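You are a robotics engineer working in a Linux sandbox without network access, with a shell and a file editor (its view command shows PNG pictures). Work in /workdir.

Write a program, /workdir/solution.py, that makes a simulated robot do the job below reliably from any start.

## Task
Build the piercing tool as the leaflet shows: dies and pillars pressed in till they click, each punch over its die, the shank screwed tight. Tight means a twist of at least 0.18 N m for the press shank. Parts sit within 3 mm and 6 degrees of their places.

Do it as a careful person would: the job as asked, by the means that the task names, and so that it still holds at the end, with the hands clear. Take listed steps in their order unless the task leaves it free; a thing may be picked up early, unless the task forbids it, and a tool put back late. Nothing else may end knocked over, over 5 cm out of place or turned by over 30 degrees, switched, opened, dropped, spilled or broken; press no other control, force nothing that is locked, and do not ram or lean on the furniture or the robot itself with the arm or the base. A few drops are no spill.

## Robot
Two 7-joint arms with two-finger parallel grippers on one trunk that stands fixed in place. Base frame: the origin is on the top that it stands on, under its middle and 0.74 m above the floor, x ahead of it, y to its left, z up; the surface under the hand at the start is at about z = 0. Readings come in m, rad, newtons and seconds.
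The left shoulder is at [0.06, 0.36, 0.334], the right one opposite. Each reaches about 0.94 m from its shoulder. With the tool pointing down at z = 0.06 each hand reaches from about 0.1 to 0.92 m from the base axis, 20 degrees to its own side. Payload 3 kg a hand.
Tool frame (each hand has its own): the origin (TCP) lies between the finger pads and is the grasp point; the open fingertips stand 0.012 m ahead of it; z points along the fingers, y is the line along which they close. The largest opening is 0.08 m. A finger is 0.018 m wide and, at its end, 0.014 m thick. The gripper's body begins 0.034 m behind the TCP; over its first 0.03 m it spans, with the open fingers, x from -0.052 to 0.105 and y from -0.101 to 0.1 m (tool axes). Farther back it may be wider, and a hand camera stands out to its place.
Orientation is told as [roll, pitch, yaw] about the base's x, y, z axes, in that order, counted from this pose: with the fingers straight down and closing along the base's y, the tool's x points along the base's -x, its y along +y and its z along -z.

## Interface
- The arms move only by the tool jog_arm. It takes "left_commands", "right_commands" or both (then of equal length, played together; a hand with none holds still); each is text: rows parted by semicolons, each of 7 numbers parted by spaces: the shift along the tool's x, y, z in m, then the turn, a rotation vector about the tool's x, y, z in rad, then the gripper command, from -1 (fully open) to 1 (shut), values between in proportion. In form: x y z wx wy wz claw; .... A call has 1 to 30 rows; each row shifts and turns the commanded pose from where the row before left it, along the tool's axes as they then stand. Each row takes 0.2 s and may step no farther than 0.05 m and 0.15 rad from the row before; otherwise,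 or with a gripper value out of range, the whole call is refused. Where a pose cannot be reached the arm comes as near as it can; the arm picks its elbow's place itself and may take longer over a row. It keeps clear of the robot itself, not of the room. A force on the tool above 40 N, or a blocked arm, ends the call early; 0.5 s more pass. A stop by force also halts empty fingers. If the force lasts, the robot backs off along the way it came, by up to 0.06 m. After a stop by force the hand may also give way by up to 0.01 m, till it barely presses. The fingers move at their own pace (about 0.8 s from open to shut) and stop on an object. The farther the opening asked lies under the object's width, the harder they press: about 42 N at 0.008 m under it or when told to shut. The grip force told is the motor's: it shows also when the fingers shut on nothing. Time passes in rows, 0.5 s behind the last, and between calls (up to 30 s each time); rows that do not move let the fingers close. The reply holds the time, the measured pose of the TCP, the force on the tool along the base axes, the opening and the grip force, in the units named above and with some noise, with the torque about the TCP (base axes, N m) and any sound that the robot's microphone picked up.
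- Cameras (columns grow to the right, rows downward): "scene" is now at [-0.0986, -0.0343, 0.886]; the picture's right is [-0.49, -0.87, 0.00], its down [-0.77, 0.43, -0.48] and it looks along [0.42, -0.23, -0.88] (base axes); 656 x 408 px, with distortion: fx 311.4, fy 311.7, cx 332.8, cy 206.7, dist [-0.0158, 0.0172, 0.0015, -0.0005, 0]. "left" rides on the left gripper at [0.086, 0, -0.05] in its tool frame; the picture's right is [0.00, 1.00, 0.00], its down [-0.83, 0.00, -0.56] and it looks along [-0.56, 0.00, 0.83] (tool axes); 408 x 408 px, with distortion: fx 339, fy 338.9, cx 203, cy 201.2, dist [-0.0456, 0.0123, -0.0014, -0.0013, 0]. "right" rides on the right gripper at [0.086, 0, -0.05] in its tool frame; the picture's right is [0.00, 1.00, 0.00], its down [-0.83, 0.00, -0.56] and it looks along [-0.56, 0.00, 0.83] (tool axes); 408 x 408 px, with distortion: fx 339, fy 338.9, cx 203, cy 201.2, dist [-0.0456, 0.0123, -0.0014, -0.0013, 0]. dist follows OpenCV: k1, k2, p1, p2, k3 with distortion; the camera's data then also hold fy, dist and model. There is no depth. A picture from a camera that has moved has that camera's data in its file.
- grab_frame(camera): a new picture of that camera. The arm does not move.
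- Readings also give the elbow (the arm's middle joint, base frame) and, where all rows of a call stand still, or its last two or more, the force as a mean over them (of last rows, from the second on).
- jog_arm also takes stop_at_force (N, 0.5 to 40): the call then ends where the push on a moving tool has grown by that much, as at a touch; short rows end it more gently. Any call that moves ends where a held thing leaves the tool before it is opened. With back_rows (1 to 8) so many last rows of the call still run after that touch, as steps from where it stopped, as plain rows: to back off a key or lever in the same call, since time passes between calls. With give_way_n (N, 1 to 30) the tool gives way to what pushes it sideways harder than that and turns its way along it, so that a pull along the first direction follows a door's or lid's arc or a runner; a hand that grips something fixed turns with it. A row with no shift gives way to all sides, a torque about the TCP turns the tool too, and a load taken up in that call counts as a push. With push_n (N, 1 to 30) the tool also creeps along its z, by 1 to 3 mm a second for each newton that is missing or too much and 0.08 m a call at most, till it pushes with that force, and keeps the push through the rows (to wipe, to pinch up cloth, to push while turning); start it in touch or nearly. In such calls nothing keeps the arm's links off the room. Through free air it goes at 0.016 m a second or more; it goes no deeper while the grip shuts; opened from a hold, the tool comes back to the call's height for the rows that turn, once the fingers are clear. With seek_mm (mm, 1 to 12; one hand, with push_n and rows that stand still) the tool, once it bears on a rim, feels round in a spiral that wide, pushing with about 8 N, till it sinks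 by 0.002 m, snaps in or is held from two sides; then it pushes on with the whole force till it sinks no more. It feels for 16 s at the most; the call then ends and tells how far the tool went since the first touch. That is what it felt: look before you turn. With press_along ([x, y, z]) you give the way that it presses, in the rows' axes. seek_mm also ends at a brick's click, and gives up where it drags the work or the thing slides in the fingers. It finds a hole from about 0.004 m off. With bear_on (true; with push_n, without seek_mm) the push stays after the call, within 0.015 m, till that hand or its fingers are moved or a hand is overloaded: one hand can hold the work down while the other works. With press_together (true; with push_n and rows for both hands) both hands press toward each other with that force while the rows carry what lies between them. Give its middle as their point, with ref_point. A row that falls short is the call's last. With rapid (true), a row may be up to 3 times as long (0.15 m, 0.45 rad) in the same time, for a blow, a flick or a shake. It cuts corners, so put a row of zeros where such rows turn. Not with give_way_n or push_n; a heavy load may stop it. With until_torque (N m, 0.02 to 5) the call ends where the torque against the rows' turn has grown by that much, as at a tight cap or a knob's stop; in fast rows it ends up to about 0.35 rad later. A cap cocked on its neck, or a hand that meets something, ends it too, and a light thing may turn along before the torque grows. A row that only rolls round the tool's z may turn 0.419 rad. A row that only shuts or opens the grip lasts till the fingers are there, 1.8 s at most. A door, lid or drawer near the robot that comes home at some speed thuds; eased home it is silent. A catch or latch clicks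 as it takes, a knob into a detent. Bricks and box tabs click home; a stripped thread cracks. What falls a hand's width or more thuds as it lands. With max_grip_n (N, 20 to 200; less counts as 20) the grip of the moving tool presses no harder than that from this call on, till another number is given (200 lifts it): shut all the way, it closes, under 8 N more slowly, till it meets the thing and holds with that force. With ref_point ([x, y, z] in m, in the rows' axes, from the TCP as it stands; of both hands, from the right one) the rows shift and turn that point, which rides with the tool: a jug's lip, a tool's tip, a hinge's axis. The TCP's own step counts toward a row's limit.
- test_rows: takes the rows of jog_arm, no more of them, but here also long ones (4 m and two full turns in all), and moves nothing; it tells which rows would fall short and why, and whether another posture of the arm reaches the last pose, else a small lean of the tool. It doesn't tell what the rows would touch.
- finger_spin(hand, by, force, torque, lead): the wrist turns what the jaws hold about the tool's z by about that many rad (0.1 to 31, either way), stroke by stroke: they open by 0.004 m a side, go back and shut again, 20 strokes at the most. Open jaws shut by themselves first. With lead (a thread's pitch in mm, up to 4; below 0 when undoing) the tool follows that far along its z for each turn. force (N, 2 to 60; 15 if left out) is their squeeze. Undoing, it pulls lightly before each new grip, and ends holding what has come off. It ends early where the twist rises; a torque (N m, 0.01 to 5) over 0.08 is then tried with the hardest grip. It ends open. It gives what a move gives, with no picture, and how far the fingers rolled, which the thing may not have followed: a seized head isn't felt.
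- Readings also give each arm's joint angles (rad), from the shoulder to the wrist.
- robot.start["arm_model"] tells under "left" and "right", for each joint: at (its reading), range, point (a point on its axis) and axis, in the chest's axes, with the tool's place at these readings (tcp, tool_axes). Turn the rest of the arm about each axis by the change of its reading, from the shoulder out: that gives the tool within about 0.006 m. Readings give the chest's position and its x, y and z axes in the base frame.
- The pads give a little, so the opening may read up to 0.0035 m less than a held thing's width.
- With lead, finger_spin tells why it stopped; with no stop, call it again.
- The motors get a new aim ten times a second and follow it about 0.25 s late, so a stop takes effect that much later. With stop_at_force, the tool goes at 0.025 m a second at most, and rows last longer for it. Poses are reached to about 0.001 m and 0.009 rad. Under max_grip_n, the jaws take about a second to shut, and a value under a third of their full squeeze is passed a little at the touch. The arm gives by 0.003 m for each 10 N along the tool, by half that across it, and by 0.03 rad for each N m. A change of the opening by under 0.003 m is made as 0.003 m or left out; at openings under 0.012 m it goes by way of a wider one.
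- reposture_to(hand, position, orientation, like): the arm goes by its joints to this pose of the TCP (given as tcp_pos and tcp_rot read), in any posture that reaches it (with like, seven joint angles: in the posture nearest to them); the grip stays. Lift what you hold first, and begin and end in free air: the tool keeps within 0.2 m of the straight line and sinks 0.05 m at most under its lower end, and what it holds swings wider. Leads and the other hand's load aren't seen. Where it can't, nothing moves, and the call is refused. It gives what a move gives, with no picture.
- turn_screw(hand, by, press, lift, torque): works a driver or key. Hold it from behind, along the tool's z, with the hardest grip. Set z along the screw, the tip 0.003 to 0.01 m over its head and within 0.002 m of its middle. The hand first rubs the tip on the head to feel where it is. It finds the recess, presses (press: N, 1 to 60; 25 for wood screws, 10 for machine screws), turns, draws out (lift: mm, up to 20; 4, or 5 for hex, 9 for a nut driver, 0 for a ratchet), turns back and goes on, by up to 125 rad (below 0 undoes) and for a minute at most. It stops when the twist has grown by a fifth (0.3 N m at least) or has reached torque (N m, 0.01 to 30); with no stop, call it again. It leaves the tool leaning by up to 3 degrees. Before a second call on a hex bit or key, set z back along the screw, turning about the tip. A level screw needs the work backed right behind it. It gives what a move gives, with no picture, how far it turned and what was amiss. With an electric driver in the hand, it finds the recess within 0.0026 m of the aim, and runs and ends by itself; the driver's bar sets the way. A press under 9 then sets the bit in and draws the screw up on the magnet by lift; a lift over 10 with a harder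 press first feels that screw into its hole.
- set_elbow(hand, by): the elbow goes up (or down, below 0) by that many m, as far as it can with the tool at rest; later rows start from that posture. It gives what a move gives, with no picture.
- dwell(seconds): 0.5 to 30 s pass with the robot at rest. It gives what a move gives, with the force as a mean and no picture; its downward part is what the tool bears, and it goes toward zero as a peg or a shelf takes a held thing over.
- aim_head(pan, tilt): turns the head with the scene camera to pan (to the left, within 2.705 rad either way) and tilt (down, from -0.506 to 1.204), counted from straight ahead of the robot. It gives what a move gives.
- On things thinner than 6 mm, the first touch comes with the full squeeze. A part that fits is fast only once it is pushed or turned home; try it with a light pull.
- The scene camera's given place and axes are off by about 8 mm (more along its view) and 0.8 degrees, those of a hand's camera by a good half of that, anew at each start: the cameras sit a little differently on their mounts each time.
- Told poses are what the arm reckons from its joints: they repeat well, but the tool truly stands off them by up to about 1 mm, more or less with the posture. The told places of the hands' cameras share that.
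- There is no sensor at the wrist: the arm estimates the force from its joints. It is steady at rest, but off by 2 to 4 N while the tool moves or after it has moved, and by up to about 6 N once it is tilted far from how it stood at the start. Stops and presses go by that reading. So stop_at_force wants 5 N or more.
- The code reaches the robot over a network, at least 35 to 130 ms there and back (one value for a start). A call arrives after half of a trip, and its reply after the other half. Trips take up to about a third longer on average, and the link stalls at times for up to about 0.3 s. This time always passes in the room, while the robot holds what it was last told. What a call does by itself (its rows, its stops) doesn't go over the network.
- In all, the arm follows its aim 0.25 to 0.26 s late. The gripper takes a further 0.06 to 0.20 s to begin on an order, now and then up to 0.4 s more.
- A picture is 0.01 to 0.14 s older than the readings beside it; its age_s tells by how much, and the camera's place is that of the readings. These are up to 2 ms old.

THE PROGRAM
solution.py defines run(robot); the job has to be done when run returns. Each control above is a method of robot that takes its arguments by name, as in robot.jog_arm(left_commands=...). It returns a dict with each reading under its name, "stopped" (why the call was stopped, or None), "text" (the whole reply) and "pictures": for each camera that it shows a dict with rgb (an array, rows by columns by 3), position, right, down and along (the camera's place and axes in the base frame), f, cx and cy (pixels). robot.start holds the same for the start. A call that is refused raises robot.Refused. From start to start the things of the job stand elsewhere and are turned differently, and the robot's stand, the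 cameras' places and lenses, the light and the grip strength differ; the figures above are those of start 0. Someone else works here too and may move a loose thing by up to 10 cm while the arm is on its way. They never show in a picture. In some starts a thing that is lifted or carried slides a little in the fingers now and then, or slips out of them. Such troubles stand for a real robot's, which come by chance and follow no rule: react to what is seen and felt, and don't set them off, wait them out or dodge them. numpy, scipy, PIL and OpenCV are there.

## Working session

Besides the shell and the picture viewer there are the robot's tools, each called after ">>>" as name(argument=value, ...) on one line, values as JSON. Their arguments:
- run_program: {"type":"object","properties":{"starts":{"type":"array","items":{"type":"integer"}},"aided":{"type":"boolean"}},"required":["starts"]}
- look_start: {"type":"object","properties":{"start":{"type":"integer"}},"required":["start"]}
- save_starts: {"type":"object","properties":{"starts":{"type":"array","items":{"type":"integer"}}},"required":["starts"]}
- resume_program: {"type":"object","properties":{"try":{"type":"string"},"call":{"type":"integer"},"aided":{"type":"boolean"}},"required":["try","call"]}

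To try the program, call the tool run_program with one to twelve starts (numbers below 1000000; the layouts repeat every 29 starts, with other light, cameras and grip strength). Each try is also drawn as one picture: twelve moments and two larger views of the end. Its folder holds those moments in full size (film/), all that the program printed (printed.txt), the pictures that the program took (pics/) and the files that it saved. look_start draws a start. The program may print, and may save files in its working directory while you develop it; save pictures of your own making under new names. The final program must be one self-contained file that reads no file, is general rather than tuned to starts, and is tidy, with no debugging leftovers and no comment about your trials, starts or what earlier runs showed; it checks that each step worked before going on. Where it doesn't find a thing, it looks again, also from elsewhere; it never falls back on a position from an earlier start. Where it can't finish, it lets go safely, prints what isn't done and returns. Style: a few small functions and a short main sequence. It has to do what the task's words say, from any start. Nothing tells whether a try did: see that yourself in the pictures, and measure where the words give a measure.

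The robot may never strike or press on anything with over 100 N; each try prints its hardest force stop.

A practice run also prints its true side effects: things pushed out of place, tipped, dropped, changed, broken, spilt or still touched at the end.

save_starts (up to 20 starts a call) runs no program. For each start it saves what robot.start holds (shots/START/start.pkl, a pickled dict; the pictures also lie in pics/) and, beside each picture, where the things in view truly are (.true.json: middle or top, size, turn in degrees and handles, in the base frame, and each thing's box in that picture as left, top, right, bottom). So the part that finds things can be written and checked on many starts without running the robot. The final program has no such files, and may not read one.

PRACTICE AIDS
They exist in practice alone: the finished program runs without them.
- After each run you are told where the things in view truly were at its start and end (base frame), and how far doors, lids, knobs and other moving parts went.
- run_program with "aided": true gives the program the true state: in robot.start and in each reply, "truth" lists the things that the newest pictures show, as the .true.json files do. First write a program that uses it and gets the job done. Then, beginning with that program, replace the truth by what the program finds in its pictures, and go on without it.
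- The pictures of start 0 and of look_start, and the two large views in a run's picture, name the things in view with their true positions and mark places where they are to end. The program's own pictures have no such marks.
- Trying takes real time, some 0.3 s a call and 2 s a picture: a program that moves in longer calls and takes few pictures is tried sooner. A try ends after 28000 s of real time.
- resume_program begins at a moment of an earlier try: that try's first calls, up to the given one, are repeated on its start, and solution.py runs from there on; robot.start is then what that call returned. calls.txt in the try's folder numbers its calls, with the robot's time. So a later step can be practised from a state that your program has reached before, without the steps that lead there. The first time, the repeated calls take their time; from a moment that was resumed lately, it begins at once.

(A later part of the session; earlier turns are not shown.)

View /workdir/tmp/a.png

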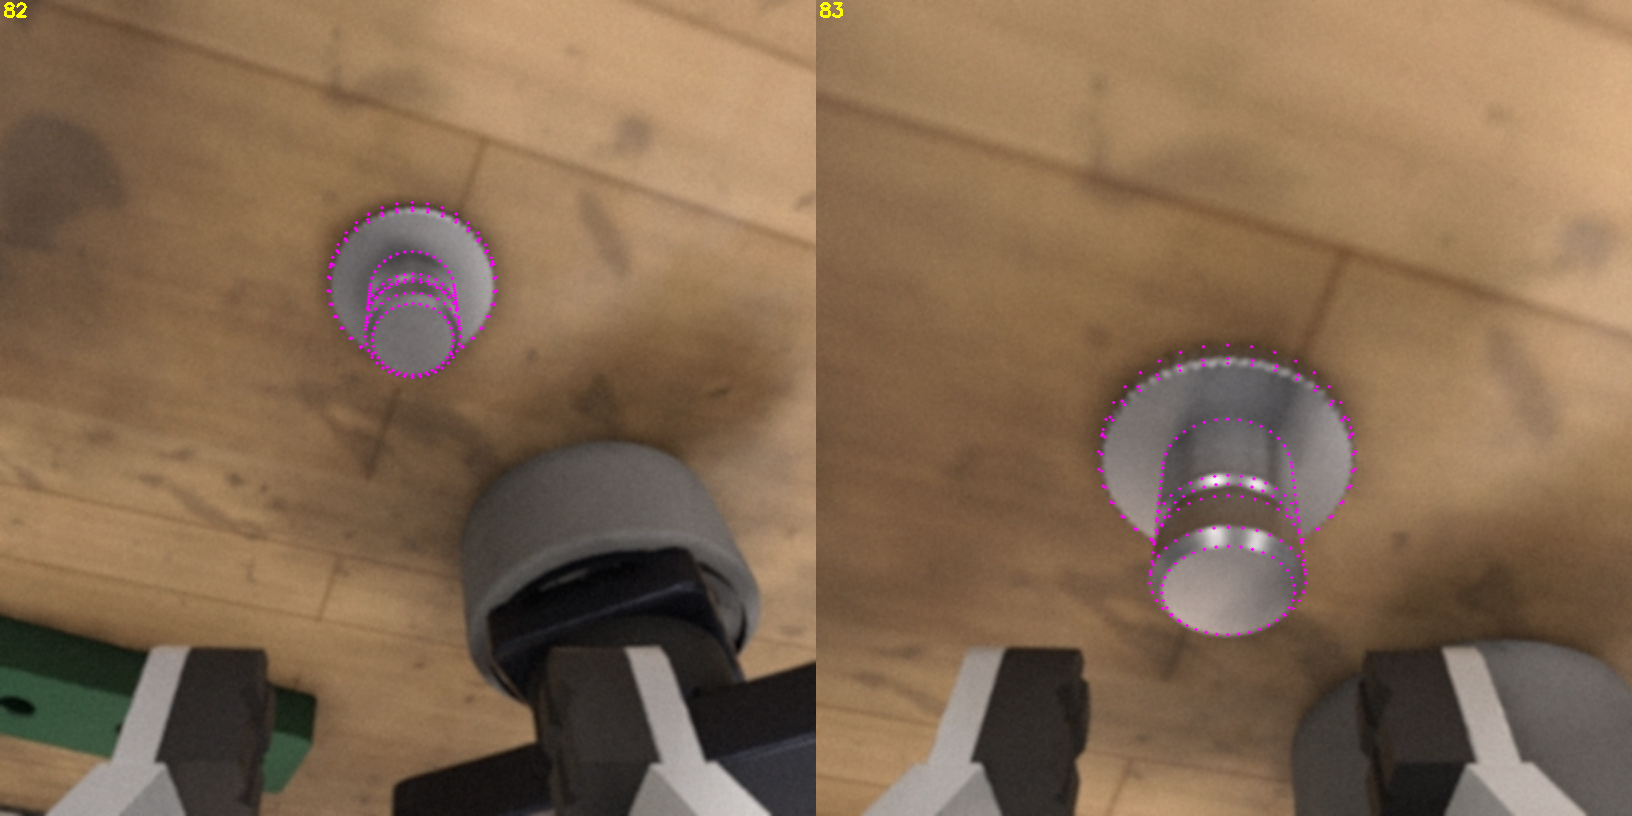

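```bash
cd /workdir && ls && wc -l src/*.py && cat src/30_arm.py src/40_rig.py
```

```text
dev
pics
runs
shots
solution.py
src
start0
tmp
  227 src/10_shapes.py
  228 src/20_vision.py
  140 src/25_finding.py
  172 src/30_arm.py
  160 src/40_rig.py
  201 src/50_planning.py
  187 src/60_looking.py
  236 src/70_handling.py
  133 src/80_job.py
 1684 total
# ---------------------------------------------------------------- arms

UPPER_ARM, FOREARM, WRIST = np.array([[0.0825, 0, 0.316], [-0.0825, 0, 0.384], [-0.088, 0, 0.207]])
TUCKED = np.array([-0.5, 0, 2.2, 0, 1.3])  # joints 2 to 6 with the hand drawn in and up
LINK_BALLS = [np.array(balls) * MM for balls in (  # x, y, z, radius; from the shoulder out
    [(0, -75, 0, 60), (0, -30, 0, 60), (0, -30, -60, 58), (0, 0, -120, 58), (0, 0, -170, 58)],
    [(0, 30, 0, 60), (0, 75, 0, 60), (0, 30, 60, 58), (0, 0, 120, 58), (0, 0, 170, 58)],
    [(0, 0, 216, 58), (20, 10, 260, 55), (80, 60, 316, 55), (80, 20, 316, 55)],
    [(0, -20, 0, 55), (0, -60, 0, 55), (-80, 0, 60, 55), (-80, 0, 100, 58)],
    [(0, 0, -220, 58), (0, 45, -170, 50), (0, 80, -100, 35), (0, 75, 0, 55), (0, 40, 0, 55)],
    [(0, 0, 0, 50), (-88, 0, -35, 50), (-88, 0, 10, 50)],
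    [(0, 0, -135, 46), (0, 65, -122, 24), (0, -65, -122, 24), (88, 0, -62, 19), (60, 0, -78, 12)]
    + [(0, y, -54, 20) for y in range(-82, 83, 20)] + [(0, y, -82, 29) for y in range(-75, 76, 30)]
    + [(-39, y, z, 15) for y in (-6, 6) for z in (-58, -73)])]


def finger_balls(opening):
    profile = [(3, 7, 5, 7), (-3, 7, 5, 7), (3, 7, -4, 7), (-3, 7, -4, 7), (0, 13, -16, 11), (0, 18, -29, 11)]
    return np.array([(x, s * (y + opening / 2 / MM), z, r) for x, y, z, r in profile for s in (1, -1)]) * MM


def placed(balls, place, axes):
    """Balls given in some frames, told in the base frame."""
    centres = balls[:, :3] @ np.swapaxes(axes, -1, -2) + place[..., None, :]
    return np.concatenate([centres, np.broadcast_to(balls[:, 3:], centres.shape[:-1] + (1,))], -1)


def gap_to_things(balls, things):
    gaps = [(thing.distance(balls[..., :3]) - balls[..., 3]).min(-1) - thing.shape.berth for thing in things]
    return np.min(gaps + [np.ones(balls.shape[:-2])], axis=0)


def lowest(balls):
    return (balls[..., 2] - balls[..., 3]).min(-1)


def gap_between(a, b):
    offset = a[..., :, None, :3] - b[..., None, :, :3]
    return (np.sqrt(np.einsum("...i,...i", offset, offset)) - a[..., :, None, 3] - b[..., None, :, 3]).min((-1, -2))


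class Arm:
    """One arm's geometry and its readings."""

    def __init__(self, name, start):
        model = start["arm_model"][name]
        self.name, self.claw, self.mount, self.tuned = name, -1.0, np.zeros(6), False
        self.shoulder = np.add(start["chest position"], model["point"][0])
        self.limits = np.array(model["range"])
        self.signs = np.where(np.arange(7) % 2, 1, np.sign(model["axis"][0][2]))
        self.read(start)
        picture = start["pictures"][name]
        self.camera = inv(self.pose) @ pose_of(picture["position"], camera_axes(picture))
        self.aim = self.pose  # the commanded pose, which the rows of a move start from
        self.load = None  # the thing in the fingers, with its pose in the tool's frame

    def read(self, reply):
        axes = Rotation.from_euler("xyz", reply[f"{self.name}_tcp_rot"]).as_matrix() @ DOWN
        self.pose = pose_of(reply[f"{self.name}_tcp_pos"], axes)
        self.joints = np.array(reply[f"{self.name}_joint angles"])
        self.force = np.array(reply[f"{self.name}_force"])
        self.opening = reply[f"{self.name}_gripper_width"]

    def links(self, joints):
        """Place and axes of each link; the last is the tool's frame."""
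        angles, axes = np.asarray(joints) * self.signs, [np.eye(3)]
        for i in range(7):
            axes.append(axes[-1] @ (rot_y if i % 2 else rot_z)(angles[..., i]))
        elbow = self.shoulder + axes[3] @ UPPER_ARM
        wrist = elbow + axes[4] @ FOREARM
        return list(zip([self.shoulder] * 3 + [elbow, wrist, wrist, wrist + axes[6] @ WRIST], axes[1:]))

    def balls(self, joints):
        return [placed(balls, *link) for balls, link in zip(LINK_BALLS, self.links(joints))]

    def tip_balls(self):
        """The fingers and what they hold, in the tool's frame."""
        points = apply(self.load.pose, rims(self.load.kind)[::11, :3]) if self.load else np.zeros((0, 3))
        return np.vstack([finger_balls(self.opening), np.c_[points, np.zeros(len(points))]])

    def postures(self, pose):
        """Joint angles for a tool pose, four for each step of the last joint; NaN where there are none."""
        q7 = np.arange(*self.limits[6], 0.06) * self.signs[6]
        axes6 = pose[:3, :3] @ rot_z(-q7)
        reach = pose[:3, 3] - axes6 @ WRIST - self.shoulder
        straight = np.arctan2(*UPPER_ARM[::2]) - np.arctan2(*FOREARM[::2])
        cosine = ((reach ** 2).sum(1) - norm(UPPER_ARM) ** 2 - norm(FOREARM) ** 2) / 2 / norm(UPPER_ARM) / norm(FOREARM)
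        found = []
        with np.errstate(invalid="ignore"):
            q4 = straight + np.arccos(cosine)
            in4, in6 = rot_y(-q4) @ UPPER_ARM + FOREARM, np.einsum("nji,nj->ni", axes6, reach)
            swing = np.arccos(in4[:, 2] / np.hypot(in6[:, 0], in6[:, 2]))
        for flip in (1, -1):
            q6 = (flip * swing - np.arctan2(in6[:, 0], in6[:, 2]) + 2) % (2 * np.pi) - 2
            in5 = np.einsum("nij,nj->ni", rot_y(q6), in6) * in4[:, :1]
            q5 = np.arctan2(-in5[:, 1], in5[:, 0])
            axes3 = axes6 @ rot_y(-q6) @ rot_z(-q5) @ rot_y(-q4)
            for s in (1, -1):
                found.append(np.c_[np.arctan2(s * axes3[:, 1, 2], s * axes3[:, 0, 2]),
                                   s * np.arccos(np.clip(axes3[:, 2, 2], -1, 1)),
                                   np.arctan2(s * axes3[:, 2, 1], -s * axes3[:, 2, 0]), q4, q5, q6, q7])
        return np.vstack(found) * self.signs

    def slack(self, joints):
        """How far the nearest joint is from its end, or the elbow from straight."""
        ends = np.minimum(joints - self.limits[:, 0], self.limits[:, 1] - joints).min(-1)
        return np.minimum(ends, joints[..., 3] - 0.55)

    def room(self, joints, things, other_balls):
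        """The least distance of the arm from the things, the other arm, itself and the top."""
        balls = self.balls(joints)
        outer = np.concatenate(balls[2:], -2)
        apart = cdist(outer[..., :3].reshape(-1, 3), other_balls[:, :3]) - other_balls[:, 3]
        apart = (apart.min(1).reshape(outer.shape[:-1]) - outer[..., 3]).min(-1)
        itself = gap_between(np.concatenate([balls[4][..., 3:, :], *balls[5:]], -2), np.concatenate(balls[:2], -2))
        low = lowest(np.concatenate(balls[2:6], -2))
        return np.min([gap_to_things(outer, things), apart - 0.022, itself - 0.014, low], axis=0)

    def parked(self, away_from):
        """A raised posture that turns the arm's back on a place."""
        x, y = (self.shoulder - away_from)[:2]
        side = np.sign(self.shoulder[1])
        heading = side * np.clip(np.arctan2(side * y, x) % (2 * np.pi), 1.0, 2.7) if y * side > -abs(x) else side * 1.6
        return np.array([heading, -0.1, 0, 1.7, 0, np.pi - 1.6, 0]) * self.signs


def find_path(start, goal, room, limits, dice):
    """Joint waypoints between which room() is ample, but for near the ends; None if there is no way."""
    def spare(joints):
        return room(joints) - np.minimum(0.035, (at_ends + 0.04 * cdist(joints, nodes[:2])).min(1))

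    def free(a, b):
        return spare(np.linspace(a, b, int(abs(a - b).max() / 0.03) + 2)).min() >= 0

    def scatter(joints, spread):
        return np.clip(joints + dice.normal(0, spread, (200, 7)), limits[:, 0] + 0.03, limits[:, 1] - 0.03)

    nodes, legs = np.array([start, goal]), {}
    ends, at_ends = nodes, room(nodes) - 0.006
    for spread in (0, 0.04, 0.08, 0.15, 0.3, 0.3, 0.5, 0.5, 0.8, 0.8, 1.2):
        extra = start + dice.uniform(-0.2, 1.2, (200, 1)).clip(0, 1) * (goal - start)
        extra[:, 1:6] += dice.uniform(0, min(2 * spread, 1), (200, 1)) * (TUCKED - extra[:, 1:6])
        if spread:
            ends = [near[room(near).argmax()] for near in (scatter(end, 0.05) for end in ends)]  # ways out of nooks
            extra = scatter(extra, spread)
            nodes = np.vstack([nodes, ends, extra[spare(extra) > 0.003][:40]])
        cramp = np.maximum(1 - room(nodes) / 0.035, 0)
        cost = cdist(nodes, nodes) ** (1.3 + 3 * spread) * (1 + 3 * (cramp + cramp[:, None])) + 0.5
        for _ in range(80):
            for a, b in (leg for leg in legs if not legs[leg]):
                cost[a, b] = cost[b, a] = np.inf
            before, route = dijkstra(cost, indices=1, return_predecessors=True)[1], [0]
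            while before[route[-1]] >= 0:
                route.append(before[route[-1]])
            if route[-1] != 1:
                break
            legs.update({(a, b): free(nodes[a], nodes[b]) for a, b in zip(route, route[1:]) if (a, b) not in legs})
            if all(legs[leg] for leg in zip(route, route[1:])):
                return tighten(nodes[route], free)
    return None


def tighten(path, free):
    """Draws the inner waypoints towards the straight way, as far as the legs stay free."""
    for share, i, joints in product((0.5, 0.4, 0.3), range(1, len(path) - 1), (np.ones(7), *np.eye(7))):
        line = np.linspace(path[i - 1], path[i + 1], 12)
        trial = path[i] + share * joints * (line[norm(line - path[i], axis=1).argmin()] - path[i])
        if abs(trial - path[i]).max() > 0.03 and free(path[i - 1], trial) and free(trial, path[i + 1]):
            path[i] = trial
    return path


# ---------------------------------------------------------------- moving the robot

TRAVEL_FLOOR = 0.10  # nothing but the leaflet and the growing tool stands higher


class Rig:
    """The robot, the fixed frame round it, and the loose things on the top, of which some are built in."""

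    def __init__(self, robot):
        self.robot, self.reply = robot, robot.start
        self.arms = [Arm(name, robot.start) for name in ("left", "right")]
        self.frame = [Thing("mast foot", np.eye(4)), Thing("mast", pose_of((-0.007, 0, 0.11), rot_y(-0.2)))]
        self.frame += [Thing(kind, pose_of(arm.shoulder * [1, 1, 0])) for arm in self.arms for kind in ("arm base", "flange")]
        self.things, self.built, self.floor = [], [], 0.27
        self.fast = False  # whether the step's part has clicked, or got tight
        self.strayed = False  # whether the growing tool has to be found again
        self.tried, self.doubted = [], []  # the reaches made in this step, and things that were not as thought
        self.lost = np.array([0.4, 0, 0])  # where the step's part was last known to be
        self.dice = np.random.default_rng(0)

    @property
    def host(self):
        """The shoe or, once it is on, the punch plate: what takes the next part."""
        return [thing for thing in self.built if thing.kind in ("shoe", "punch plate")][-1]

    def other(self, arm):
        return self.arms[arm is self.arms[0]]

    def around(self, *left_out):
        return [thing for thing in self.frame + self.things if thing not in left_out]

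    def loose(self, *kinds):
        return [thing for thing in self.things if thing.kind in kinds and thing not in self.built]

    def without(self, *left_out):
        """A likeness of the rig, to plan with, in which these things are gone."""
        bare = copy(self)
        bare.things = [thing for thing in self.things if thing not in left_out]
        return bare

    def call(self, control, **arguments):
        """Calls a control, takes in the readings, checks the hold, and tells why the call was stopped."""
        try:
            self.reply = getattr(self.robot, control)(**arguments)
        except self.robot.Refused as refusal:
            raise Refusal(f"{control} was refused: {refusal}") from None
        for arm in self.arms:
            arm.read(self.reply)
        self.fast |= "snap" in str(self.reply.get("heard"))
        for arm in (arm for arm in self.arms if arm.load and arm.opening < 0.004):
            kind, arm.load, arm.aim, self.lost = arm.load.kind, None, arm.pose, arm.pose[:3, 3]
            raise Trouble(f"the {kind} slipped out")
        return self.reply["stopped"]

    def jog(self, arm, rows, **options):
        text = ";".join(" ".join(f"{value:.5f}" for value in (*row, arm.claw)) for row in rows)
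        return self.call("jog_arm", **{f"{arm.name}_commands": text}, **options)

    def grip(self, arm, opening):
        if (claw := max(1 - opening / 0.04, -1)) != arm.claw:
            arm.claw = claw
            self.jog(arm, [np.zeros(6)])

    def slide(self, arm, pose, step=0.02, **options):
        """Moves the tool straight to a pose; tells whether it got there."""
        change = inv(arm.aim) @ pose
        shift, turn = change[:3, 3], Rotation.from_matrix(change[:3, :3]).as_rotvec()
        count = int(max(norm(shift) / step, norm(turn) / 0.08)) + 1
        rows = [(*Rotation.from_rotvec(-turn * i / count).apply(shift / count), *turn / count) for i in range(count)]
        stopped = any(self.jog(arm, rows[first:first + 30], **options) for first in range(0, count, 30))
        if stopped:
            pose = arm.aim @ nudge(np.r_[shift, turn] * (inv(arm.aim) @ arm.pose)[:3, 3].dot(shift) / shift.dot(shift))
        miss = arm.pose[:3, 3] - pose[:3, 3]
        arm.aim = arm.pose if norm(miss) > 0.004 else pose_of(0.2 * miss * (not options)) @ pose
        return not stopped and norm(miss) < 0.004

    def lift(self, arm, height):
        if height > arm.aim[2, 3] + MM:
            self.slide(arm, raised(arm.aim, height - arm.aim[2, 3]), 0.012)

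    def swing(self, arm, before, joints, splits=3):
        """Goes on to a nearby posture by the joints or, where the robot finds that too tight, in straight bits."""
        place, axes = arm.links(joints)[-1]
        try:
            reached = not self.call("reposture_to", hand=arm.name, position=place.tolist(), like=joints.tolist(),
                                    orientation=Rotation.from_matrix(axes @ DOWN).as_euler("xyz").tolist())
            arm.aim = pose_of(place, axes) if reached else arm.pose
        except Refusal:
            if splits and abs(joints - before).max() > 0.25:
                self.swing(arm, before, (before + joints) / 2, splits - 1)
                return self.swing(arm, (before + joints) / 2, joints, splits - 1)
            reached = self.slide(arm, pose_of(place, axes), 0.005, stop_at_force=15)
        if not reached:
            raise Trouble(f"the {arm.name} arm did not get through")

    def travel(self, arm, goal):
        """Goes to a posture by a way above all loose things, with the other arm parked."""
        def room(joints):
            tip, balls = placed(arm.tip_balls(), *arm.links(joints)[-1]), arm.balls(joints)
            hand, whole = np.concatenate([tip, balls[6]], -2), np.concatenate([tip, *balls[2:]], -2)
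            loose = np.minimum(gap_to_things(hand, self.things), lowest(whole) - self.floor) * 1.6
            return np.min([arm.room(joints, self.frame, other), gap_to_things(tip, self.frame), loose], axis=0)

        other = np.vstack(self.other(arm).balls(self.other(arm).joints))
        path = find_path(arm.joints, goal, room, arm.limits, self.dice)
        if path is None:
            raise Trouble(f"there is no way for the {arm.name} arm")
        for a, b in pairwise(path):
            for leg in pairwise(np.linspace(a, b, int((abs(b - a) / [1, 1, 1, 1, 1.5, 1.5, 3]).max()) + 2)):
                self.swing(arm, *leg)

    def park(self, arm, away_from):
        goal = arm.parked(away_from)
        if abs(goal - arm.joints).max() > 0.3:
            self.travel(arm, goal)

    def go(self, arm, posture):
        """Takes the other arm out of the way, then travels."""
        other, goal = self.other(arm), arm.links(posture)[-1][0]
        gaps = gap_between(np.concatenate(arm.balls(np.linspace(arm.joints, posture, 12))[2:], -2),
                           np.vstack(other.balls(other.joints)))
        if gaps.min() < 0.2 and abs(other.parked(goal) - other.joints).max() > 0.3:
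            if gaps[0] < 0.09:
                self.park(arm, other.shoulder)
            self.park(other, goal)
        self.travel(arm, posture)

    def approach(self, reach, opening):
        """Opens the fingers so far and goes to the posture over a reach."""
        self.tried.append(reach)
        self.grip(reach.arm, opening)
        self.go(reach.arm, reach.posture)

    def nearest(self, place):
        return min(self.arms, key=lambda arm: norm(arm.pose[:3, 3] - place))

    def stance(self, arm, poses, start=None):
        """The cost and the posture, at the first of the tool poses, of best passing from a start through them all."""
        joints = np.array([arm.postures(pose) for pose in poses])
        with np.errstate(invalid="ignore"):
            slack = arm.slack(joints).min(0)
            usable = (slack > 0.03) & (abs(np.diff(joints, axis=0)).max((0, 2), initial=0) < 1.2)
        if not usable.any():
            return np.inf, None
        joints, slack, other = joints[:, usable], slack[usable], self.other(arm)
        room = arm.room(joints, self.frame, np.vstack(other.balls(other.parked(poses[0][:3, 3])))).min(0)
        cost = 2 * lack(slack, 0.03, 0.4) + 5 * lack(room, 0.008, 0.07) + 0.1 * (joints[0][:, [2, 4]] ** 2).sum(1)
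        cost += 0.08 * norm(joints[0] - arm.joints, axis=1) if start is None else 0.2 * norm((joints[0] - start)[:, :6], axis=1) ** 2
        return cost.min(), joints[0, cost.argmin()]

    def look(self, arm):
        self.call("dwell", seconds=0.5)
        return View(self.robot.grab_frame(camera=arm.name)["pictures"][arm.name], arm)


def lack(value, least, ample):
    """0 for an ample value, rising to 1 at the least that will do, and endless below it."""
    return np.where(value < least, np.inf, np.maximum((ample - value) / (ample - least), 0) ** 2)
```

```bash
cd /workdir && cat src/50_planning.py
```

```text
# ---------------------------------------------------------------- choosing grips

GRIPS = {  # the TCP's height over a part's foot (mm)
    "large die": 20, "small die": 20, "pillar": 84, "collar": 14.5, "stripper": 14, "spring": 23,
    "punch plate": 30, "large punch": 63, "small punch": 63, "shank": 21}
SLANTS = (0, 0.25, -0.25, 0.5, -0.5, 0.75, 1)  # above 0, the camera's side of the hand is up


@dataclass(order=True)
class Reach:
    """A way for an arm to come straight down to a tool pose from a posture above it."""
    cost: float = np.inf
    arm: Arm = field(default=None, compare=False)
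    tool: np.ndarray = field(default=None, compare=False)
    posture: np.ndarray = field(default=None, compare=False)


@dataclass(order=True)
class Carry:
    """A way to take a part, with the tool at grip in the part's frame, and to put it elsewhere."""
    cost: float = np.inf
    part: Thing = field(default=None, compare=False)
    grip: np.ndarray = field(default=None, compare=False)
    take: Reach = None
    put: Reach = None

    @property
    def goal(self):
        return self.put.tool @ inv(self.grip)


def above(tool, hang):
    """The pose over a tool pose at which something that hangs so far under the TCP can travel."""
    return raised(tool, max(0.025, TRAVEL_FLOOR + 0.025 + hang - tool[2, 3]))


def crowding(arm, tools, things, opening, hang):
    """The cost of each tool pose for lack of room for the hand, the fingers and the camera's sight."""
    places, axes = tools[:, None, :3, 3] + np.outer([0, 0.015, 0.03], UP), tools[:, None, :3, :3]
    sight = np.c_[np.linspace(arm.camera[:3, 3], [0.025, 0, 0.6 * hang], 8), np.zeros(8)]
    hand, fingers, sight = (placed(balls, places, axes) for balls in (LINK_BALLS[6], finger_balls(opening), sight))
    return (3 * lack(np.minimum(gap_to_things(hand, things), lowest(hand)).min(1), 0.001, 0.012)
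            + 3 * lack(np.minimum(gap_to_things(fingers, things), lowest(fingers) + 0.001).min(1), 0.001, 0.004)
            + (gap_to_things(sight, things)[:, 2] < 0.008))


def repeats(rig, arm, tools):
    """The cost of each tool pose for having been tried before in this step."""
    return sum(4 * (norm((tools - reach.tool)[:, :3] * [1, 1, 1, 20], axis=(1, 2)) < 0.7)
               for reach in rig.tried if reach.arm is arm) + np.zeros(len(tools))


def best_reach(rig, arm, options, things, opening, hang=0.015, limit=np.inf, start=None):
    """The cheapest of the options (cost, tool pose) under a limit."""
    costs, tools = (np.array(column) for column in zip(*options))
    slants, best = np.arccos(np.clip(-tools[:, 2, 2], -1, 1)), Reach()
    costs = costs + 2.5 * slants + crowding(arm, tools, things, opening, hang) + repeats(rig, arm, tools)
    for i in np.argsort(costs):
        if costs[i] < min(best.cost - 0.1, limit):
            cost, posture = rig.stance(arm, [above(tools[i], hang), tools[i]], start)
            best = min(best, Reach(costs[i] + cost, arm, tools[i], posture))
    return best


def turned(kind, pose):
    """A thing's pose, and all those that look the same."""
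    thing = Thing(kind, pose)
    ends = [pose, thing.reversed][:1 + (thing.lying and len(thing.shape.solids) == 1)]
    return [end @ pose_of(axes=rot_z(turn)) for end in ends for turn in (TURNS if thing.shape.round else [0])]


def grip_at(aside, height, turn, slant):
    """The tool's pose in a part's frame, with the TCP at a height and set back so far from the part's axis (mm)."""
    return pose_of(axes=rot_z(turn)) @ pose_of((aside * np.sign(slant) * MM, 0, height * MM), rot_y(slant) @ DOWN)


def grips(part, slants=SLANTS):
    turns = {"stripper": TURNS[::12], "punch plate": TURNS[::2]}.get(part.kind, [0])
    return [grip_at(0, GRIPS[part.kind] + 6 * abs(slant), turn, slant) for slant in slants for turn in turns]


def relay_grips(part):
    """Lists of grips for moving a part that stands; one hard by an arm's base goes ever nearer the pads' corners."""
    height = min(GRIPS[part.kind] + 6, part.shape.height / MM + 1)
    return [grips(part)] + [[grip_at(aside, height + higher, 0, slant) for slant in (-0.53, -0.6, -0.7, 1, 1.15)]
                            for aside, higher in ((5, 0), (9, 0), (13.5, 4)) if part.shape.round]


def lying_grips(part):
    """Lists of grips for a part that has fallen over: as it is to stand, near either end, and by both ends."""
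    def grip(height, slant):
        return grip_at(15 - apply(rest, UP * height * MM)[2] / MM, height, 0, slant)

    rest, length = resting(part.kind, TOPPLED[part.kind][1]), float(part.shape.height / MM)
    ways = [[grip(height, slant) for slant in (0.6, 0.82, 1.07, 1.32, 1.57, 1.82, 2.07, -0.7, -0.9)]
            for height in [TOPPLED[part.kind][0]] + [20] * (length > 50) + [80] * (length > 90)]
    return ways + [[grip(length / 2, np.pi / 2) @ pose_of(axes=rot_z(turn)) for turn in TURNS[6::12]]]


def span(part, grip):
    """The width between the pads in a grip."""
    height = grip[2, 3] - 0.003
    solid = min(part.shape.solids, key=lambda solid: max(solid[5] - height, height - solid[6]))
    return part.shape.height if abs(grip[2, 1]) > 0.7 else 2 * solid[2]


def plan_take(rig, arm, part, grip, things, limit=np.inf):
    options, opening = [(0, pose @ grip) for pose in turned(part.kind, part.pose)], span(part, grip) + 0.014
    return best_reach(rig, arm, options, things, opening, GRIPS[part.kind] * MM, limit) if opening < 0.08 else Reach()


def awkwardness(rig, part, things):
    """The cost of the best plain grip on a part among these things."""
    cost = np.inf
    for grip, arm in product(grips(part), rig.arms):
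        cost = min(cost, plan_take(rig, arm, part, grip, things, cost).cost)
    return cost


def plan_carry(rig, part, goals, ways, limit=np.inf):
    """The best way, under a limit, to take a part by one of the grips to one of the goals (cost, pose)."""
    best, hang, things = Carry(), GRIPS[part.kind] * MM, rig.around(part)
    for grip, arm in product(ways, rig.arms):
        take = plan_take(rig, arm, part, grip, things, limit)
        if take.cost < limit:
            puts = [(extra, pose @ grip) for extra, goal in goals for pose in turned(part.kind, goal)]
            put = best_reach(rig, arm, puts, things, span(part, grip) + 0.008, hang, limit - take.cost, take.posture)
            if take.cost + put.cost < limit:
                best = Carry(limit := take.cost + put.cost, part, grip, take, put)
    return best


def clearance(rig, part, pose):
    """How far a part at that pose would stand from everything else."""
    return min(thing.distance(apply(pose, rims(part.kind)[::5, :3])).min() for thing in rig.around(part))


def free_spots(rig, part, lying=False, arm=None):
    """Costs and poses for putting a part down in the open, near the shoe and in an arm's reach; the best first."""
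    spots, places = [], np.mgrid[0.16:0.62:0.04, -0.52:0.53:0.04, :1].reshape(3, -1).T
    rest = resting(part.kind, TOPPLED[part.kind][1]) if lying else np.eye(4)
    for place, turn in product(places, TURNS[::3] if Thing(part.kind, rest).headed else [0]):
        if 0.1 < (way := norm(place - rig.built[0].place)) < 0.35 and (not arm or norm(place - arm.shoulder) < 0.75):
            pose = pose_of(place, rot_z(turn)) @ rest
            spots.append((4 * lack(clearance(rig, part, pose), 0.015, 0.09) + 2 * way, pose))
    return [spot for spot in sorted(spots, key=lambda spot: spot[0]) if spot[0] < np.inf]


def plan_relay(rig, part, goals, slants, limit=np.inf):
    """The best way, under a limit, to take a part to a spot from which it can go on to one of the goals."""
    def onward(pose):
        twin = Thing(part.kind, pose)
        return plan_carry(rig.without(part), twin, goals, grips(twin, slants), limit).cost

    spots = []
    for arm in rig.arms:
        rated = ((cost + onward(pose), pose) for cost, pose in free_spots(rig, part, arm=arm)[:30:2])
        spots += islice((spot for spot in rated if spot[0] < np.inf), 4)
    if part.lying:
        places = free_spots(rig, part, True)[:24:2]
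        choices = [(spots, lying_grips(part)[0])] + [(places, ways) for ways in lying_grips(part)]
    else:
        choices = [(spots, ways) for ways in relay_grips(part)]
    for places, ways in choices:
        if places and ((best := plan_carry(rig, part, places, ways, limit)).part or limit < np.inf):
            return best
    return Carry()


def plan_touch(rig, part, opening=0, offsets=(0,)):
    """The best reach for setting the fingertips on a part's top, at one of these offsets from its middle."""
    along = part.pose[:3, 2 * part.lying] * [1, 1, 0]
    options = [(5.5 * abs(slant) + 40 * abs(offset),
                pose_of([*part.middle[:2], part.top] + along * offset, rot_z(turn) @ rot_y(slant) @ DOWN)
                @ pose_of((0.006 * np.sign(slant), 0, -0.012))) for offset, turn, slant in product(offsets, TURNS, SLANTS)]
    reach = min((best_reach(rig, arm, options, rig.around(part), opening) for arm in rig.arms),
                key=lambda reach: reach.cost + (2 * norm(reach.arm.pose[:3, 3] - part.place) if reach.arm else 0))
    if reach.arm is None:
        raise Trouble(f"no hand reaches the top of the {part.kind}")
    return reach


def plan_drag(rig, part, reach):
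    """The shift that takes a part, under the fingertips, to where it is best gripped."""
    def cost(shift):
        twin, tool = Thing(part.kind, pose_of(shift) @ part.pose), pose_of(shift) @ reach.tool
        gap = min(clearance(rig, part, pose_of(shift * share) @ part.pose) for share in (0.4, 0.7, 1))
        hand = crowding(reach.arm, np.array([tool]), things, 0, 0.015)[0]
        if gap < min(0.008, clearance(rig, part, part.pose) + 0.002) or hand + rig.stance(reach.arm, [reach.tool, tool])[0] == np.inf:
            return np.inf
        base = min(norm((arm.shoulder - twin.place)[:2]) for arm in rig.arms)
        return hand + lack(gap, -0.01, 0.04) + min(awkwardness(rig, twin, things), 20) - 20 * base

    things = rig.around(part)
    shifts = [rot_z(turn)[:, 0] * length for turn in TURNS for length in (0.05, 0.1)]
    costs = [cost(shift) for shift in shifts]
    if min(costs) == np.inf:
        raise Trouble(f"the {part.kind} is hemmed in")
    return shifts[np.argmin(costs)]
```

```bash
cd /workdir && cat src/70_handling.py src/80_job.py
```

```text
# ---------------------------------------------------------------- handling parts

STIFFNESS = 3300  # the arm's, in N/m along the tool; twice that across it
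TIGHT = 0.26  # N m, safely over the 0.18 asked for


def recheck(rig, arm, thing, play=0.005):
    """Brings a loose thing's place up to date, or forgets it if it has gone."""
    body = Body([thing], [play, play, 0, 0, 0, 8 * play * thing.headed])
    if spot(rig.look(arm), body, rig.around()) < SEEN:
        body.move(np.zeros(6))
        doubt(rig, thing)
        raise Trouble(f"the {thing.kind} is not where it was")


def take(rig, carry):
    """Grips a part and lifts it."""
    arm, part, width = carry.take.arm, carry.part, span(carry.part, carry.grip)
    grip, part.pose = carry.grip, carry.take.tool @ inv(carry.grip)
    rig.approach(carry.take, width + 0.014)
    hover = arm.aim[2, 3]
    recheck(rig, arm, part)
    rig.slide(arm, raised(part.pose @ grip, part.top + 0.026 - carry.take.tool[2, 3]), 0.012)
    recheck(rig, arm, part, 0.002)
    if rig.slide(arm, part.pose @ grip, 0.005, stop_at_force=10) or norm((arm.pose - part.pose @ grip)[:3, 3]) < 0.003:
        rig.grip(arm, 0)
    if abs(arm.opening - width) > 0.004:
        rig.grip(arm, width + 0.014)
        rig.lift(arm, hover)
        doubt(rig, part)
        raise Trouble(f"the fingers missed the {part.kind}")
    rig.things.remove(part)
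    arm.load = Thing(part.kind, inv(arm.pose) @ part.pose)
    arm.load.pose[1, 3] -= arm.load.middle[1]
    rig.slide(arm, raised(arm.aim, 0.024), 0.005)
    rig.lift(arm, hover)


def see_load(arm, view):
    """The held part as the view shows it: as it was gripped, unless it has plainly slid down, or any other way."""
    fits, level = [], view.tool @ pose_of(axes=rot_y(-np.arcsin(view.tool[2, 0])))
    for across, down, turn, handicap in ((0.0004, 0.0004, 0.006, 0), (0.0006, 0.008, 0.015, 0.05),
                                         (0.003, 0.003, 0.08, 0.1), (0.005, 0.008, 0.2, 0.12)):
        part = Thing(arm.load.kind, view.tool @ arm.load.pose)
        seen = spot(view, Body([part], [across, 0.0003, down, 0.004, turn, 0.02 * part.headed], level))
        fits.append((seen - handicap, handicap, part))
    seen, handicap, part = max(fits, key=lambda fit: fit[0])
    if seen + handicap < SEEN:
        raise Trouble(f"the {part.kind} can't be made out in the fingers")
    if handicap:
        arm.load.pose = inv(view.tool) @ part.pose
    return part


def see_host(rig, view, part):
    """The pose of the shoe or the plate that takes a part, as this view tells it if it shows enough of it."""
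    things, others = rig.built if rig.host.kind == "shoe" else [rig.host], rig.around() + [part]
    body = Body(things, [0.004, 0.004, 0.0005, 0, 0, 0.024])
    if in_view(view, things, others) and spot(view, body, others) < SEEN:
        body.move(np.zeros(6))
        rig.strayed = True
        raise Trouble(f"the {rig.host.kind} is not where it was")
    pose = rig.host.pose
    body.move(body.shift * [1, 1, 0, 0, 0, 1])
    return pose


def height_off(rig, kind, seat):
    """How far over its seat (in the host's frame) a part shows from the side; endless if it does not show there."""
    part = Thing(kind, rig.host.pose @ seat)
    across = np.arctan2(*rig.host.pose[1::-1, 0]) + TURNS[[-2, 0, 2, 10, 12, 14]]
    ways = (0.22, 0.7), (0.28, 0.7), (0.28, 0.95), (0.22, 0.7)
    for view in (view for way in ways for view in look_closely(rig, part.middle, *way, across)):
        home, fits = see_host(rig, view, part) @ seat, []
        for height in (0, 0.016, 0.032, 0.048):
            body = Body([Thing(kind, raised(home, height))], [0.0005, 0.0005, 0.005, 0, 0, 0])
            fits.append((spot(view, body, rig.around()) - 2 * height, height + body.shift[2]))
        if fits := [(seen, off) for seen, off in fits if seen > SEEN and off > -0.003]:
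            return max(fits)[1]
    return np.inf


def line_up(rig, arm, goal, height):
    """Brings the held part by eye to a height over a goal (in the host's frame); returns the tool's pose for the goal."""
    for _ in range(4):
        view = rig.look(arm)
        part = see_load(arm, view)
        tool = see_host(rig, view, part) @ goal @ inv(part.pose) @ view.tool
        if abs(raised(tool, height) - view.tool).max() < 0.01 and norm((tool - view.tool)[:2, 3]) < 0.002:
            break
        rig.slide(arm, raised(tool, height), 0.005, stop_at_force=10)
    return tool


def lower(rig, arm, tool):
    """Lowers the tool to a pose; tells how far over it the tool stays.

    A part that catches is twisted to and fro under a light push, which lets it slip down a chamfer.
    """
    last, tare = np.inf, arm.force
    while (left := arm.pose[2, 3] - tool[2, 3]) < last - 0.0003 and left > 0.0015:
        last = left
        if norm((arm.pose - tool)[:2, 3]) > 0.005:
            raise Trouble(f"the {arm.name} arm can't keep the {arm.load.kind} in line")
        if not rig.slide(arm, tool, 0.001, stop_at_force=8):
            place, axes = arm.aim[:3, 3] - UP * 0.002, arm.aim[:3, :3]
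            for twist in np.array([1, -1, 0]) * (0.1 if arm.load.shape.round else 0.01):
                rig.slide(arm, pose_of(place, rot_z(twist) @ axes), stop_at_force=20)
            led = pose_of((arm.force - tare) * [1, 1, 0] / STIFFNESS / 2)
            rig.slide(arm, led @ arm.aim, stop_at_force=20)
            tool = led @ tool
    return left


def insert(rig, arm, goal, depth):
    """Lowers the held part to a goal (in the host's frame), the last depth of the way in its guide."""
    for aside in np.array([(0, 0), (0, 0), (1, 0), (-1, 0), (2, 0), (-2, 0), (0, 1.2), (0, -1.2)]) * MM:
        tool = line_up(rig, arm, goal, depth + 0.018)
        tool = pose_of(tool[:3, :2] @ aside) @ tool
        rig.slide(arm, raised(tool, depth + 0.003), 0.004, stop_at_force=10)
        if lower(rig, arm, tool) < max(depth - 0.006, 0.002) or rig.fast:
            return
        rig.slide(arm, raised(arm.aim, tool[2, 3] + depth + 0.018 - arm.aim[2, 3]), 0.003)
    raise Trouble(f"the {arm.load.kind} won't go in")


def let_go(rig, arm):
    """Opens the fingers a little and raises the hand."""
    width, arm.load, rig.lost = span(arm.load, inv(arm.load.pose)), None, arm.pose[:3, 3]
    rig.grip(arm, width + 0.008)
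    rig.slide(arm, raised(arm.aim, 0.02), 0.005)
    rig.lift(arm, max(0.145, arm.aim[2, 3] + 0.02))


def set_down(rig, reach):
    """Puts the held part on the top, by touch."""
    arm, part = reach.arm, Thing(reach.arm.load.kind, reach.tool @ reach.arm.load.pose)
    rig.approach(reach, 0)
    view = rig.look(arm)
    with suppress(Trouble):
        see_load(arm, view)
    tool = part.pose @ inv(arm.load.pose)
    if rig.slide(arm, raised(tool, 0.016), 0.012, stop_at_force=8):
        rig.slide(arm, raised(tool, -0.003), 0.001, stop_at_force=6)
    let_go(rig, arm)
    rig.things.append(part)


def clear_up(rig):
    """Raises the hands, and puts aside what they still hold."""
    for arm in rig.arms:
        rig.lift(arm, TRAVEL_FLOOR + 0.025 + (GRIPS[arm.load.kind] * MM if arm.load else 0.01))
        if part := arm.load:
            lying = Thing(part.kind, arm.pose @ part.pose).lying and part.kind in TOPPLED
            options = [(cost, pose @ inv(part.pose)) for cost, spot in free_spots(rig, part, lying, arm)[:60]
                       for pose in turned(part.kind, spot)]
            reach = best_reach(rig, arm, options, rig.around(), arm.opening + 0.01, GRIPS[part.kind] * MM)
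            if reach.arm is None:
                raise Trouble(f"there is nowhere to put the {part.kind}")
            set_down(rig, reach)


def touch(rig, arm, tool):
    """Sets the fingertips on what lies at a tool pose; tells whether something does."""
    return not rig.slide(arm, raised(tool, -0.004), 0.001, stop_at_force=6) and arm.pose[2, 3] < tool[2, 3] + 0.012


def drag(rig, part):
    """Draws a part that no hand can grip into the open, under the fingertips."""
    half = max(part.shape.height / 2 * part.lying, part.shape.solids[0][1])
    reach = plan_touch(rig, part, 0, np.linspace(-1, 1, 5) * max(half - 0.012, 0))
    arm, shift, tip = reach.arm, pose_of(plan_drag(rig, part, reach)), inv(part.pose) @ reach.tool
    rig.approach(reach, 0)
    recheck(rig, arm, part)
    rig.slide(arm, raised(part.pose @ tip, 0.01), 0.012)
    if touch(rig, arm, part.pose @ tip):
        start = raised(arm.aim, -0.002)
        rig.slide(arm, start, stop_at_force=20)
        rig.slide(arm, shift @ start, 0.004, stop_at_force=20)
    rig.things.remove(part)
    rig.lost = (part.place + arm.pose[:3, 3]) / 2
    rig.lift(arm, 0.14)
    search(rig, part.kind)


def press(rig, part, most):
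    """Presses down on a part with the fingertips, step by step harder, till it clicks; tells whether it was there."""
    opening = 0.019 if part.kind in ("collar", "spring") else 0
    reach = plan_touch(rig, part, opening)
    rig.approach(reach, opening)
    arm, hover = reach.arm, reach.arm.aim[2, 3]
    rig.slide(arm, raised(reach.tool, 0.016), 0.012, stop_at_force=10)
    tare, there = arm.force, touch(rig, arm, reach.tool)
    for force in np.unique(np.minimum([10, 18, 26, 33, 36, np.inf], most)) if there else []:
        shift = (arm.force - tare - UP * force) / STIFFNESS * [0.8, 0.8, 1]
        if rig.fast or rig.jog(arm, [np.r_[shift @ arm.aim[:3, :3], 0, 0, 0]]):
            break
    arm.aim = arm.pose
    rig.lift(arm, hover)
    return there


def screw_tight(rig, arm):
    """Spins the shank down in short strokes, which hardly swing the arm, till the twist has twice shown it tight."""
    start, risen = arm.aim, 0
    for _ in range(40):
        why = rig.call("finger_spin", hand=arm.name, by=1.2, force=30, torque=TIGHT, lead=1.25)
        arm.aim, arm.claw = arm.pose, 0
        risen = risen + 1 if "rose to the torque" in str(why) else 0
        if risen == 2 or (why and not risen):
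            break
        rig.slide(arm, start)
    rig.fast = risen == 2


def screw_again(rig, shank):
    """Takes hold of the shank where it stands on its stud, and screws it on."""
    reach = min(plan_take(rig, arm, shank, grips(shank, [0])[0], rig.around()) for arm in rig.arms)
    if reach.arm is None:
        raise Trouble("no hand reaches the shank")
    rig.approach(reach, 0.039)
    if rig.slide(reach.arm, reach.tool, 0.005, stop_at_force=10):
        screw_tight(rig, reach.arm)
    rig.grip(reach.arm, 0.039)
    rig.lift(reach.arm, 0.17)


def withdraw(rig):
    """Puts down what is still held and raises both hands."""
    with suppress(Trouble):
        clear_up(rig)
    for arm in rig.arms:
        with suppress(Trouble):
            rig.park(arm, np.array([0.4, 0, 0]))


# ---------------------------------------------------------------- the job

@dataclass
class Step:
    """A part, its place along the shoe, and its foot's height as it meets its guide, is let go, and is home (mm)."""
    kind: str
    x: float
    mouth: float
    release: float
    seat: float
    fixing: str = ""


STEPS = [Step("large die", -16, 20, 14, 9, "press"), Step("small die", 16, 20, 14, 9, "press"),
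         Step("pillar", -52, 20, 7, 4, "press"), Step("pillar", 52, 20, 7, 4, "press"),
         Step("collar", -52, 98, 53, 20), Step("collar", 52, 98, 53, 20),
         Step("stripper", 0, 98, 40, 32),
         Step("spring", -52, 98, 44, 42), Step("spring", 52, 98, 44, 42),
         Step("punch plate", 0, 98, 71, 70),
         Step("large punch", -16, 86, 37, 34), Step("small punch", 16, 86, 37, 34),
         Step("shank", 0, 106, 100.5, 96, "screw")]


def place_for(rig, step, height):
    """The pose of the step's part with its foot at a height (mm)."""
    host = rig.host.pose
    return host @ pose_of((step.x * MM, 0, height * MM - host[2, 3]))


def plan_step(rig, step, parts, early=False):
    """The next carry for one of these parts, and whether it ends in the step's place or only at a better spot."""
    goals = [(0.04 * extra, place_for(rig, step, step.release + extra)) for extra in range(0, 1 if step.fixing else 21, 5)]
    slants = [0] if step.fixing == "screw" else SLANTS
    best = direct = min(Carry() if early or part.lying else plan_carry(rig, part, goals, grips(part, slants))
                        for part in parts)
    for part in parts if direct.cost > 8 else []:
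        best = min(best, plan_relay(rig, part, goals, slants, best.cost - 1))
    return best, best is direct


def plan_clearing(rig, step, part):
    """The carry that takes away the nearest of the loose parts that keep the hands from a part."""
    near = [each for each in rig.loose(*GRIPS) if each is not part and each.distance(part.middle) < each.top + 0.04]
    if near and plan_step(rig.without(*near), step, [part], early=True)[0].part:
        for each in sorted(near, key=lambda each: each.distance(part.middle)):
            own = next(own for own in STEPS if own.kind == each.kind)
            if (carry := plan_step(rig, own, [each], early=True)[0]).part:
                return carry
    return Carry()


def bring(rig, step, parts, early=False):
    """Lowers one of the parts into the step's place or, if it is early or no hand can, makes a move towards that."""
    carry, final = plan_step(rig, step, parts, early)
    if carry.part is None:
        carry, final = plan_clearing(rig, step, parts[0]), False
    if carry.part is None:
        return drag(rig, parts[0])
    arm, within = carry.take.arm, inv(rig.host.pose) @ carry.goal
    if not arm.tuned:
        tune_camera(rig, arm)
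    take(rig, carry)
    if not final:
        return set_down(rig, carry.put)
    rig.approach(carry.put, 0)
    insert(rig, arm, within, step.mouth * MM - carry.goal[2, 3])
    if step.fixing == "screw":
        screw_tight(rig, arm)
    let_go(rig, arm)


def make_room(rig):
    """Moves into the open, while the shoe is still bare, what no hand could grip beside the growing tool."""
    stack = list(rig.built)
    for step in STEPS:
        for _ in range(4):
            with suppress(Trouble):
                clear_up(rig)
                if step.kind in missing(rig):
                    search(rig, step.kind)
                parts = [part for part in rig.loose(step.kind) if awkwardness(rig, part, rig.frame + stack) == np.inf]
                if not parts:
                    break
                bring(rig, step, parts, early=True)
        stack.append(Thing(step.kind, place_for(rig, step, step.seat)))


def secure(rig, step, attempt):
    """Seeks a part that has left the fingers, in its place or else all round, and tells whether it is home."""
    seat = place_for(rig, step, step.seat)
    if norm((rig.lost - seat[:3, 3])[:2]) < 0.04:
        if step.fixing == "press":
            if rig.fast or press(rig, Thing(step.kind, seat), min(45 + 10 * attempt, 85)):
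                return rig.fast
        elif (off := height_off(rig, step.kind, inv(rig.host.pose) @ seat)) < np.inf:
            if off < 0.0025 and (rig.fast or not step.fixing):
                return True
            part = Thing(step.kind, raised(seat, off))
            screw_again(rig, part) if step.fixing else press(rig, part, 15)
            return False
    search(rig, step.kind)
    return False


def fit(rig, step):
    """Builds in the step's part, taking up the work wherever a mishap has left it."""
    rig.tried, rig.fast = [], False
    for attempt in range(20):
        try:
            clear_up(rig)
            if rig.strayed:
                follow_tool(rig)
            if step.kind not in missing(rig):
                bring(rig, step, rig.loose(step.kind))
            elif secure(rig, step, attempt):
                rig.built.append(Thing(step.kind, place_for(rig, step, step.seat)))
                return rig.things.append(rig.built[-1])
        except Trouble as trouble:
            print(f"{step.kind}: {trouble}")
    raise Trouble(f"the {step.kind} could not be built in")


def run(robot):
    rig, left = Rig(robot), list(STEPS)
    try:
        survey(rig)
        make_room(rig)
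        while left:
            fit(rig, left[0])
            left.pop(0)
    except Trouble as trouble:
        print(f"Stopped, since {trouble}. Not done: {', '.join(step.kind for step in left)}")
    withdraw(rig)
```

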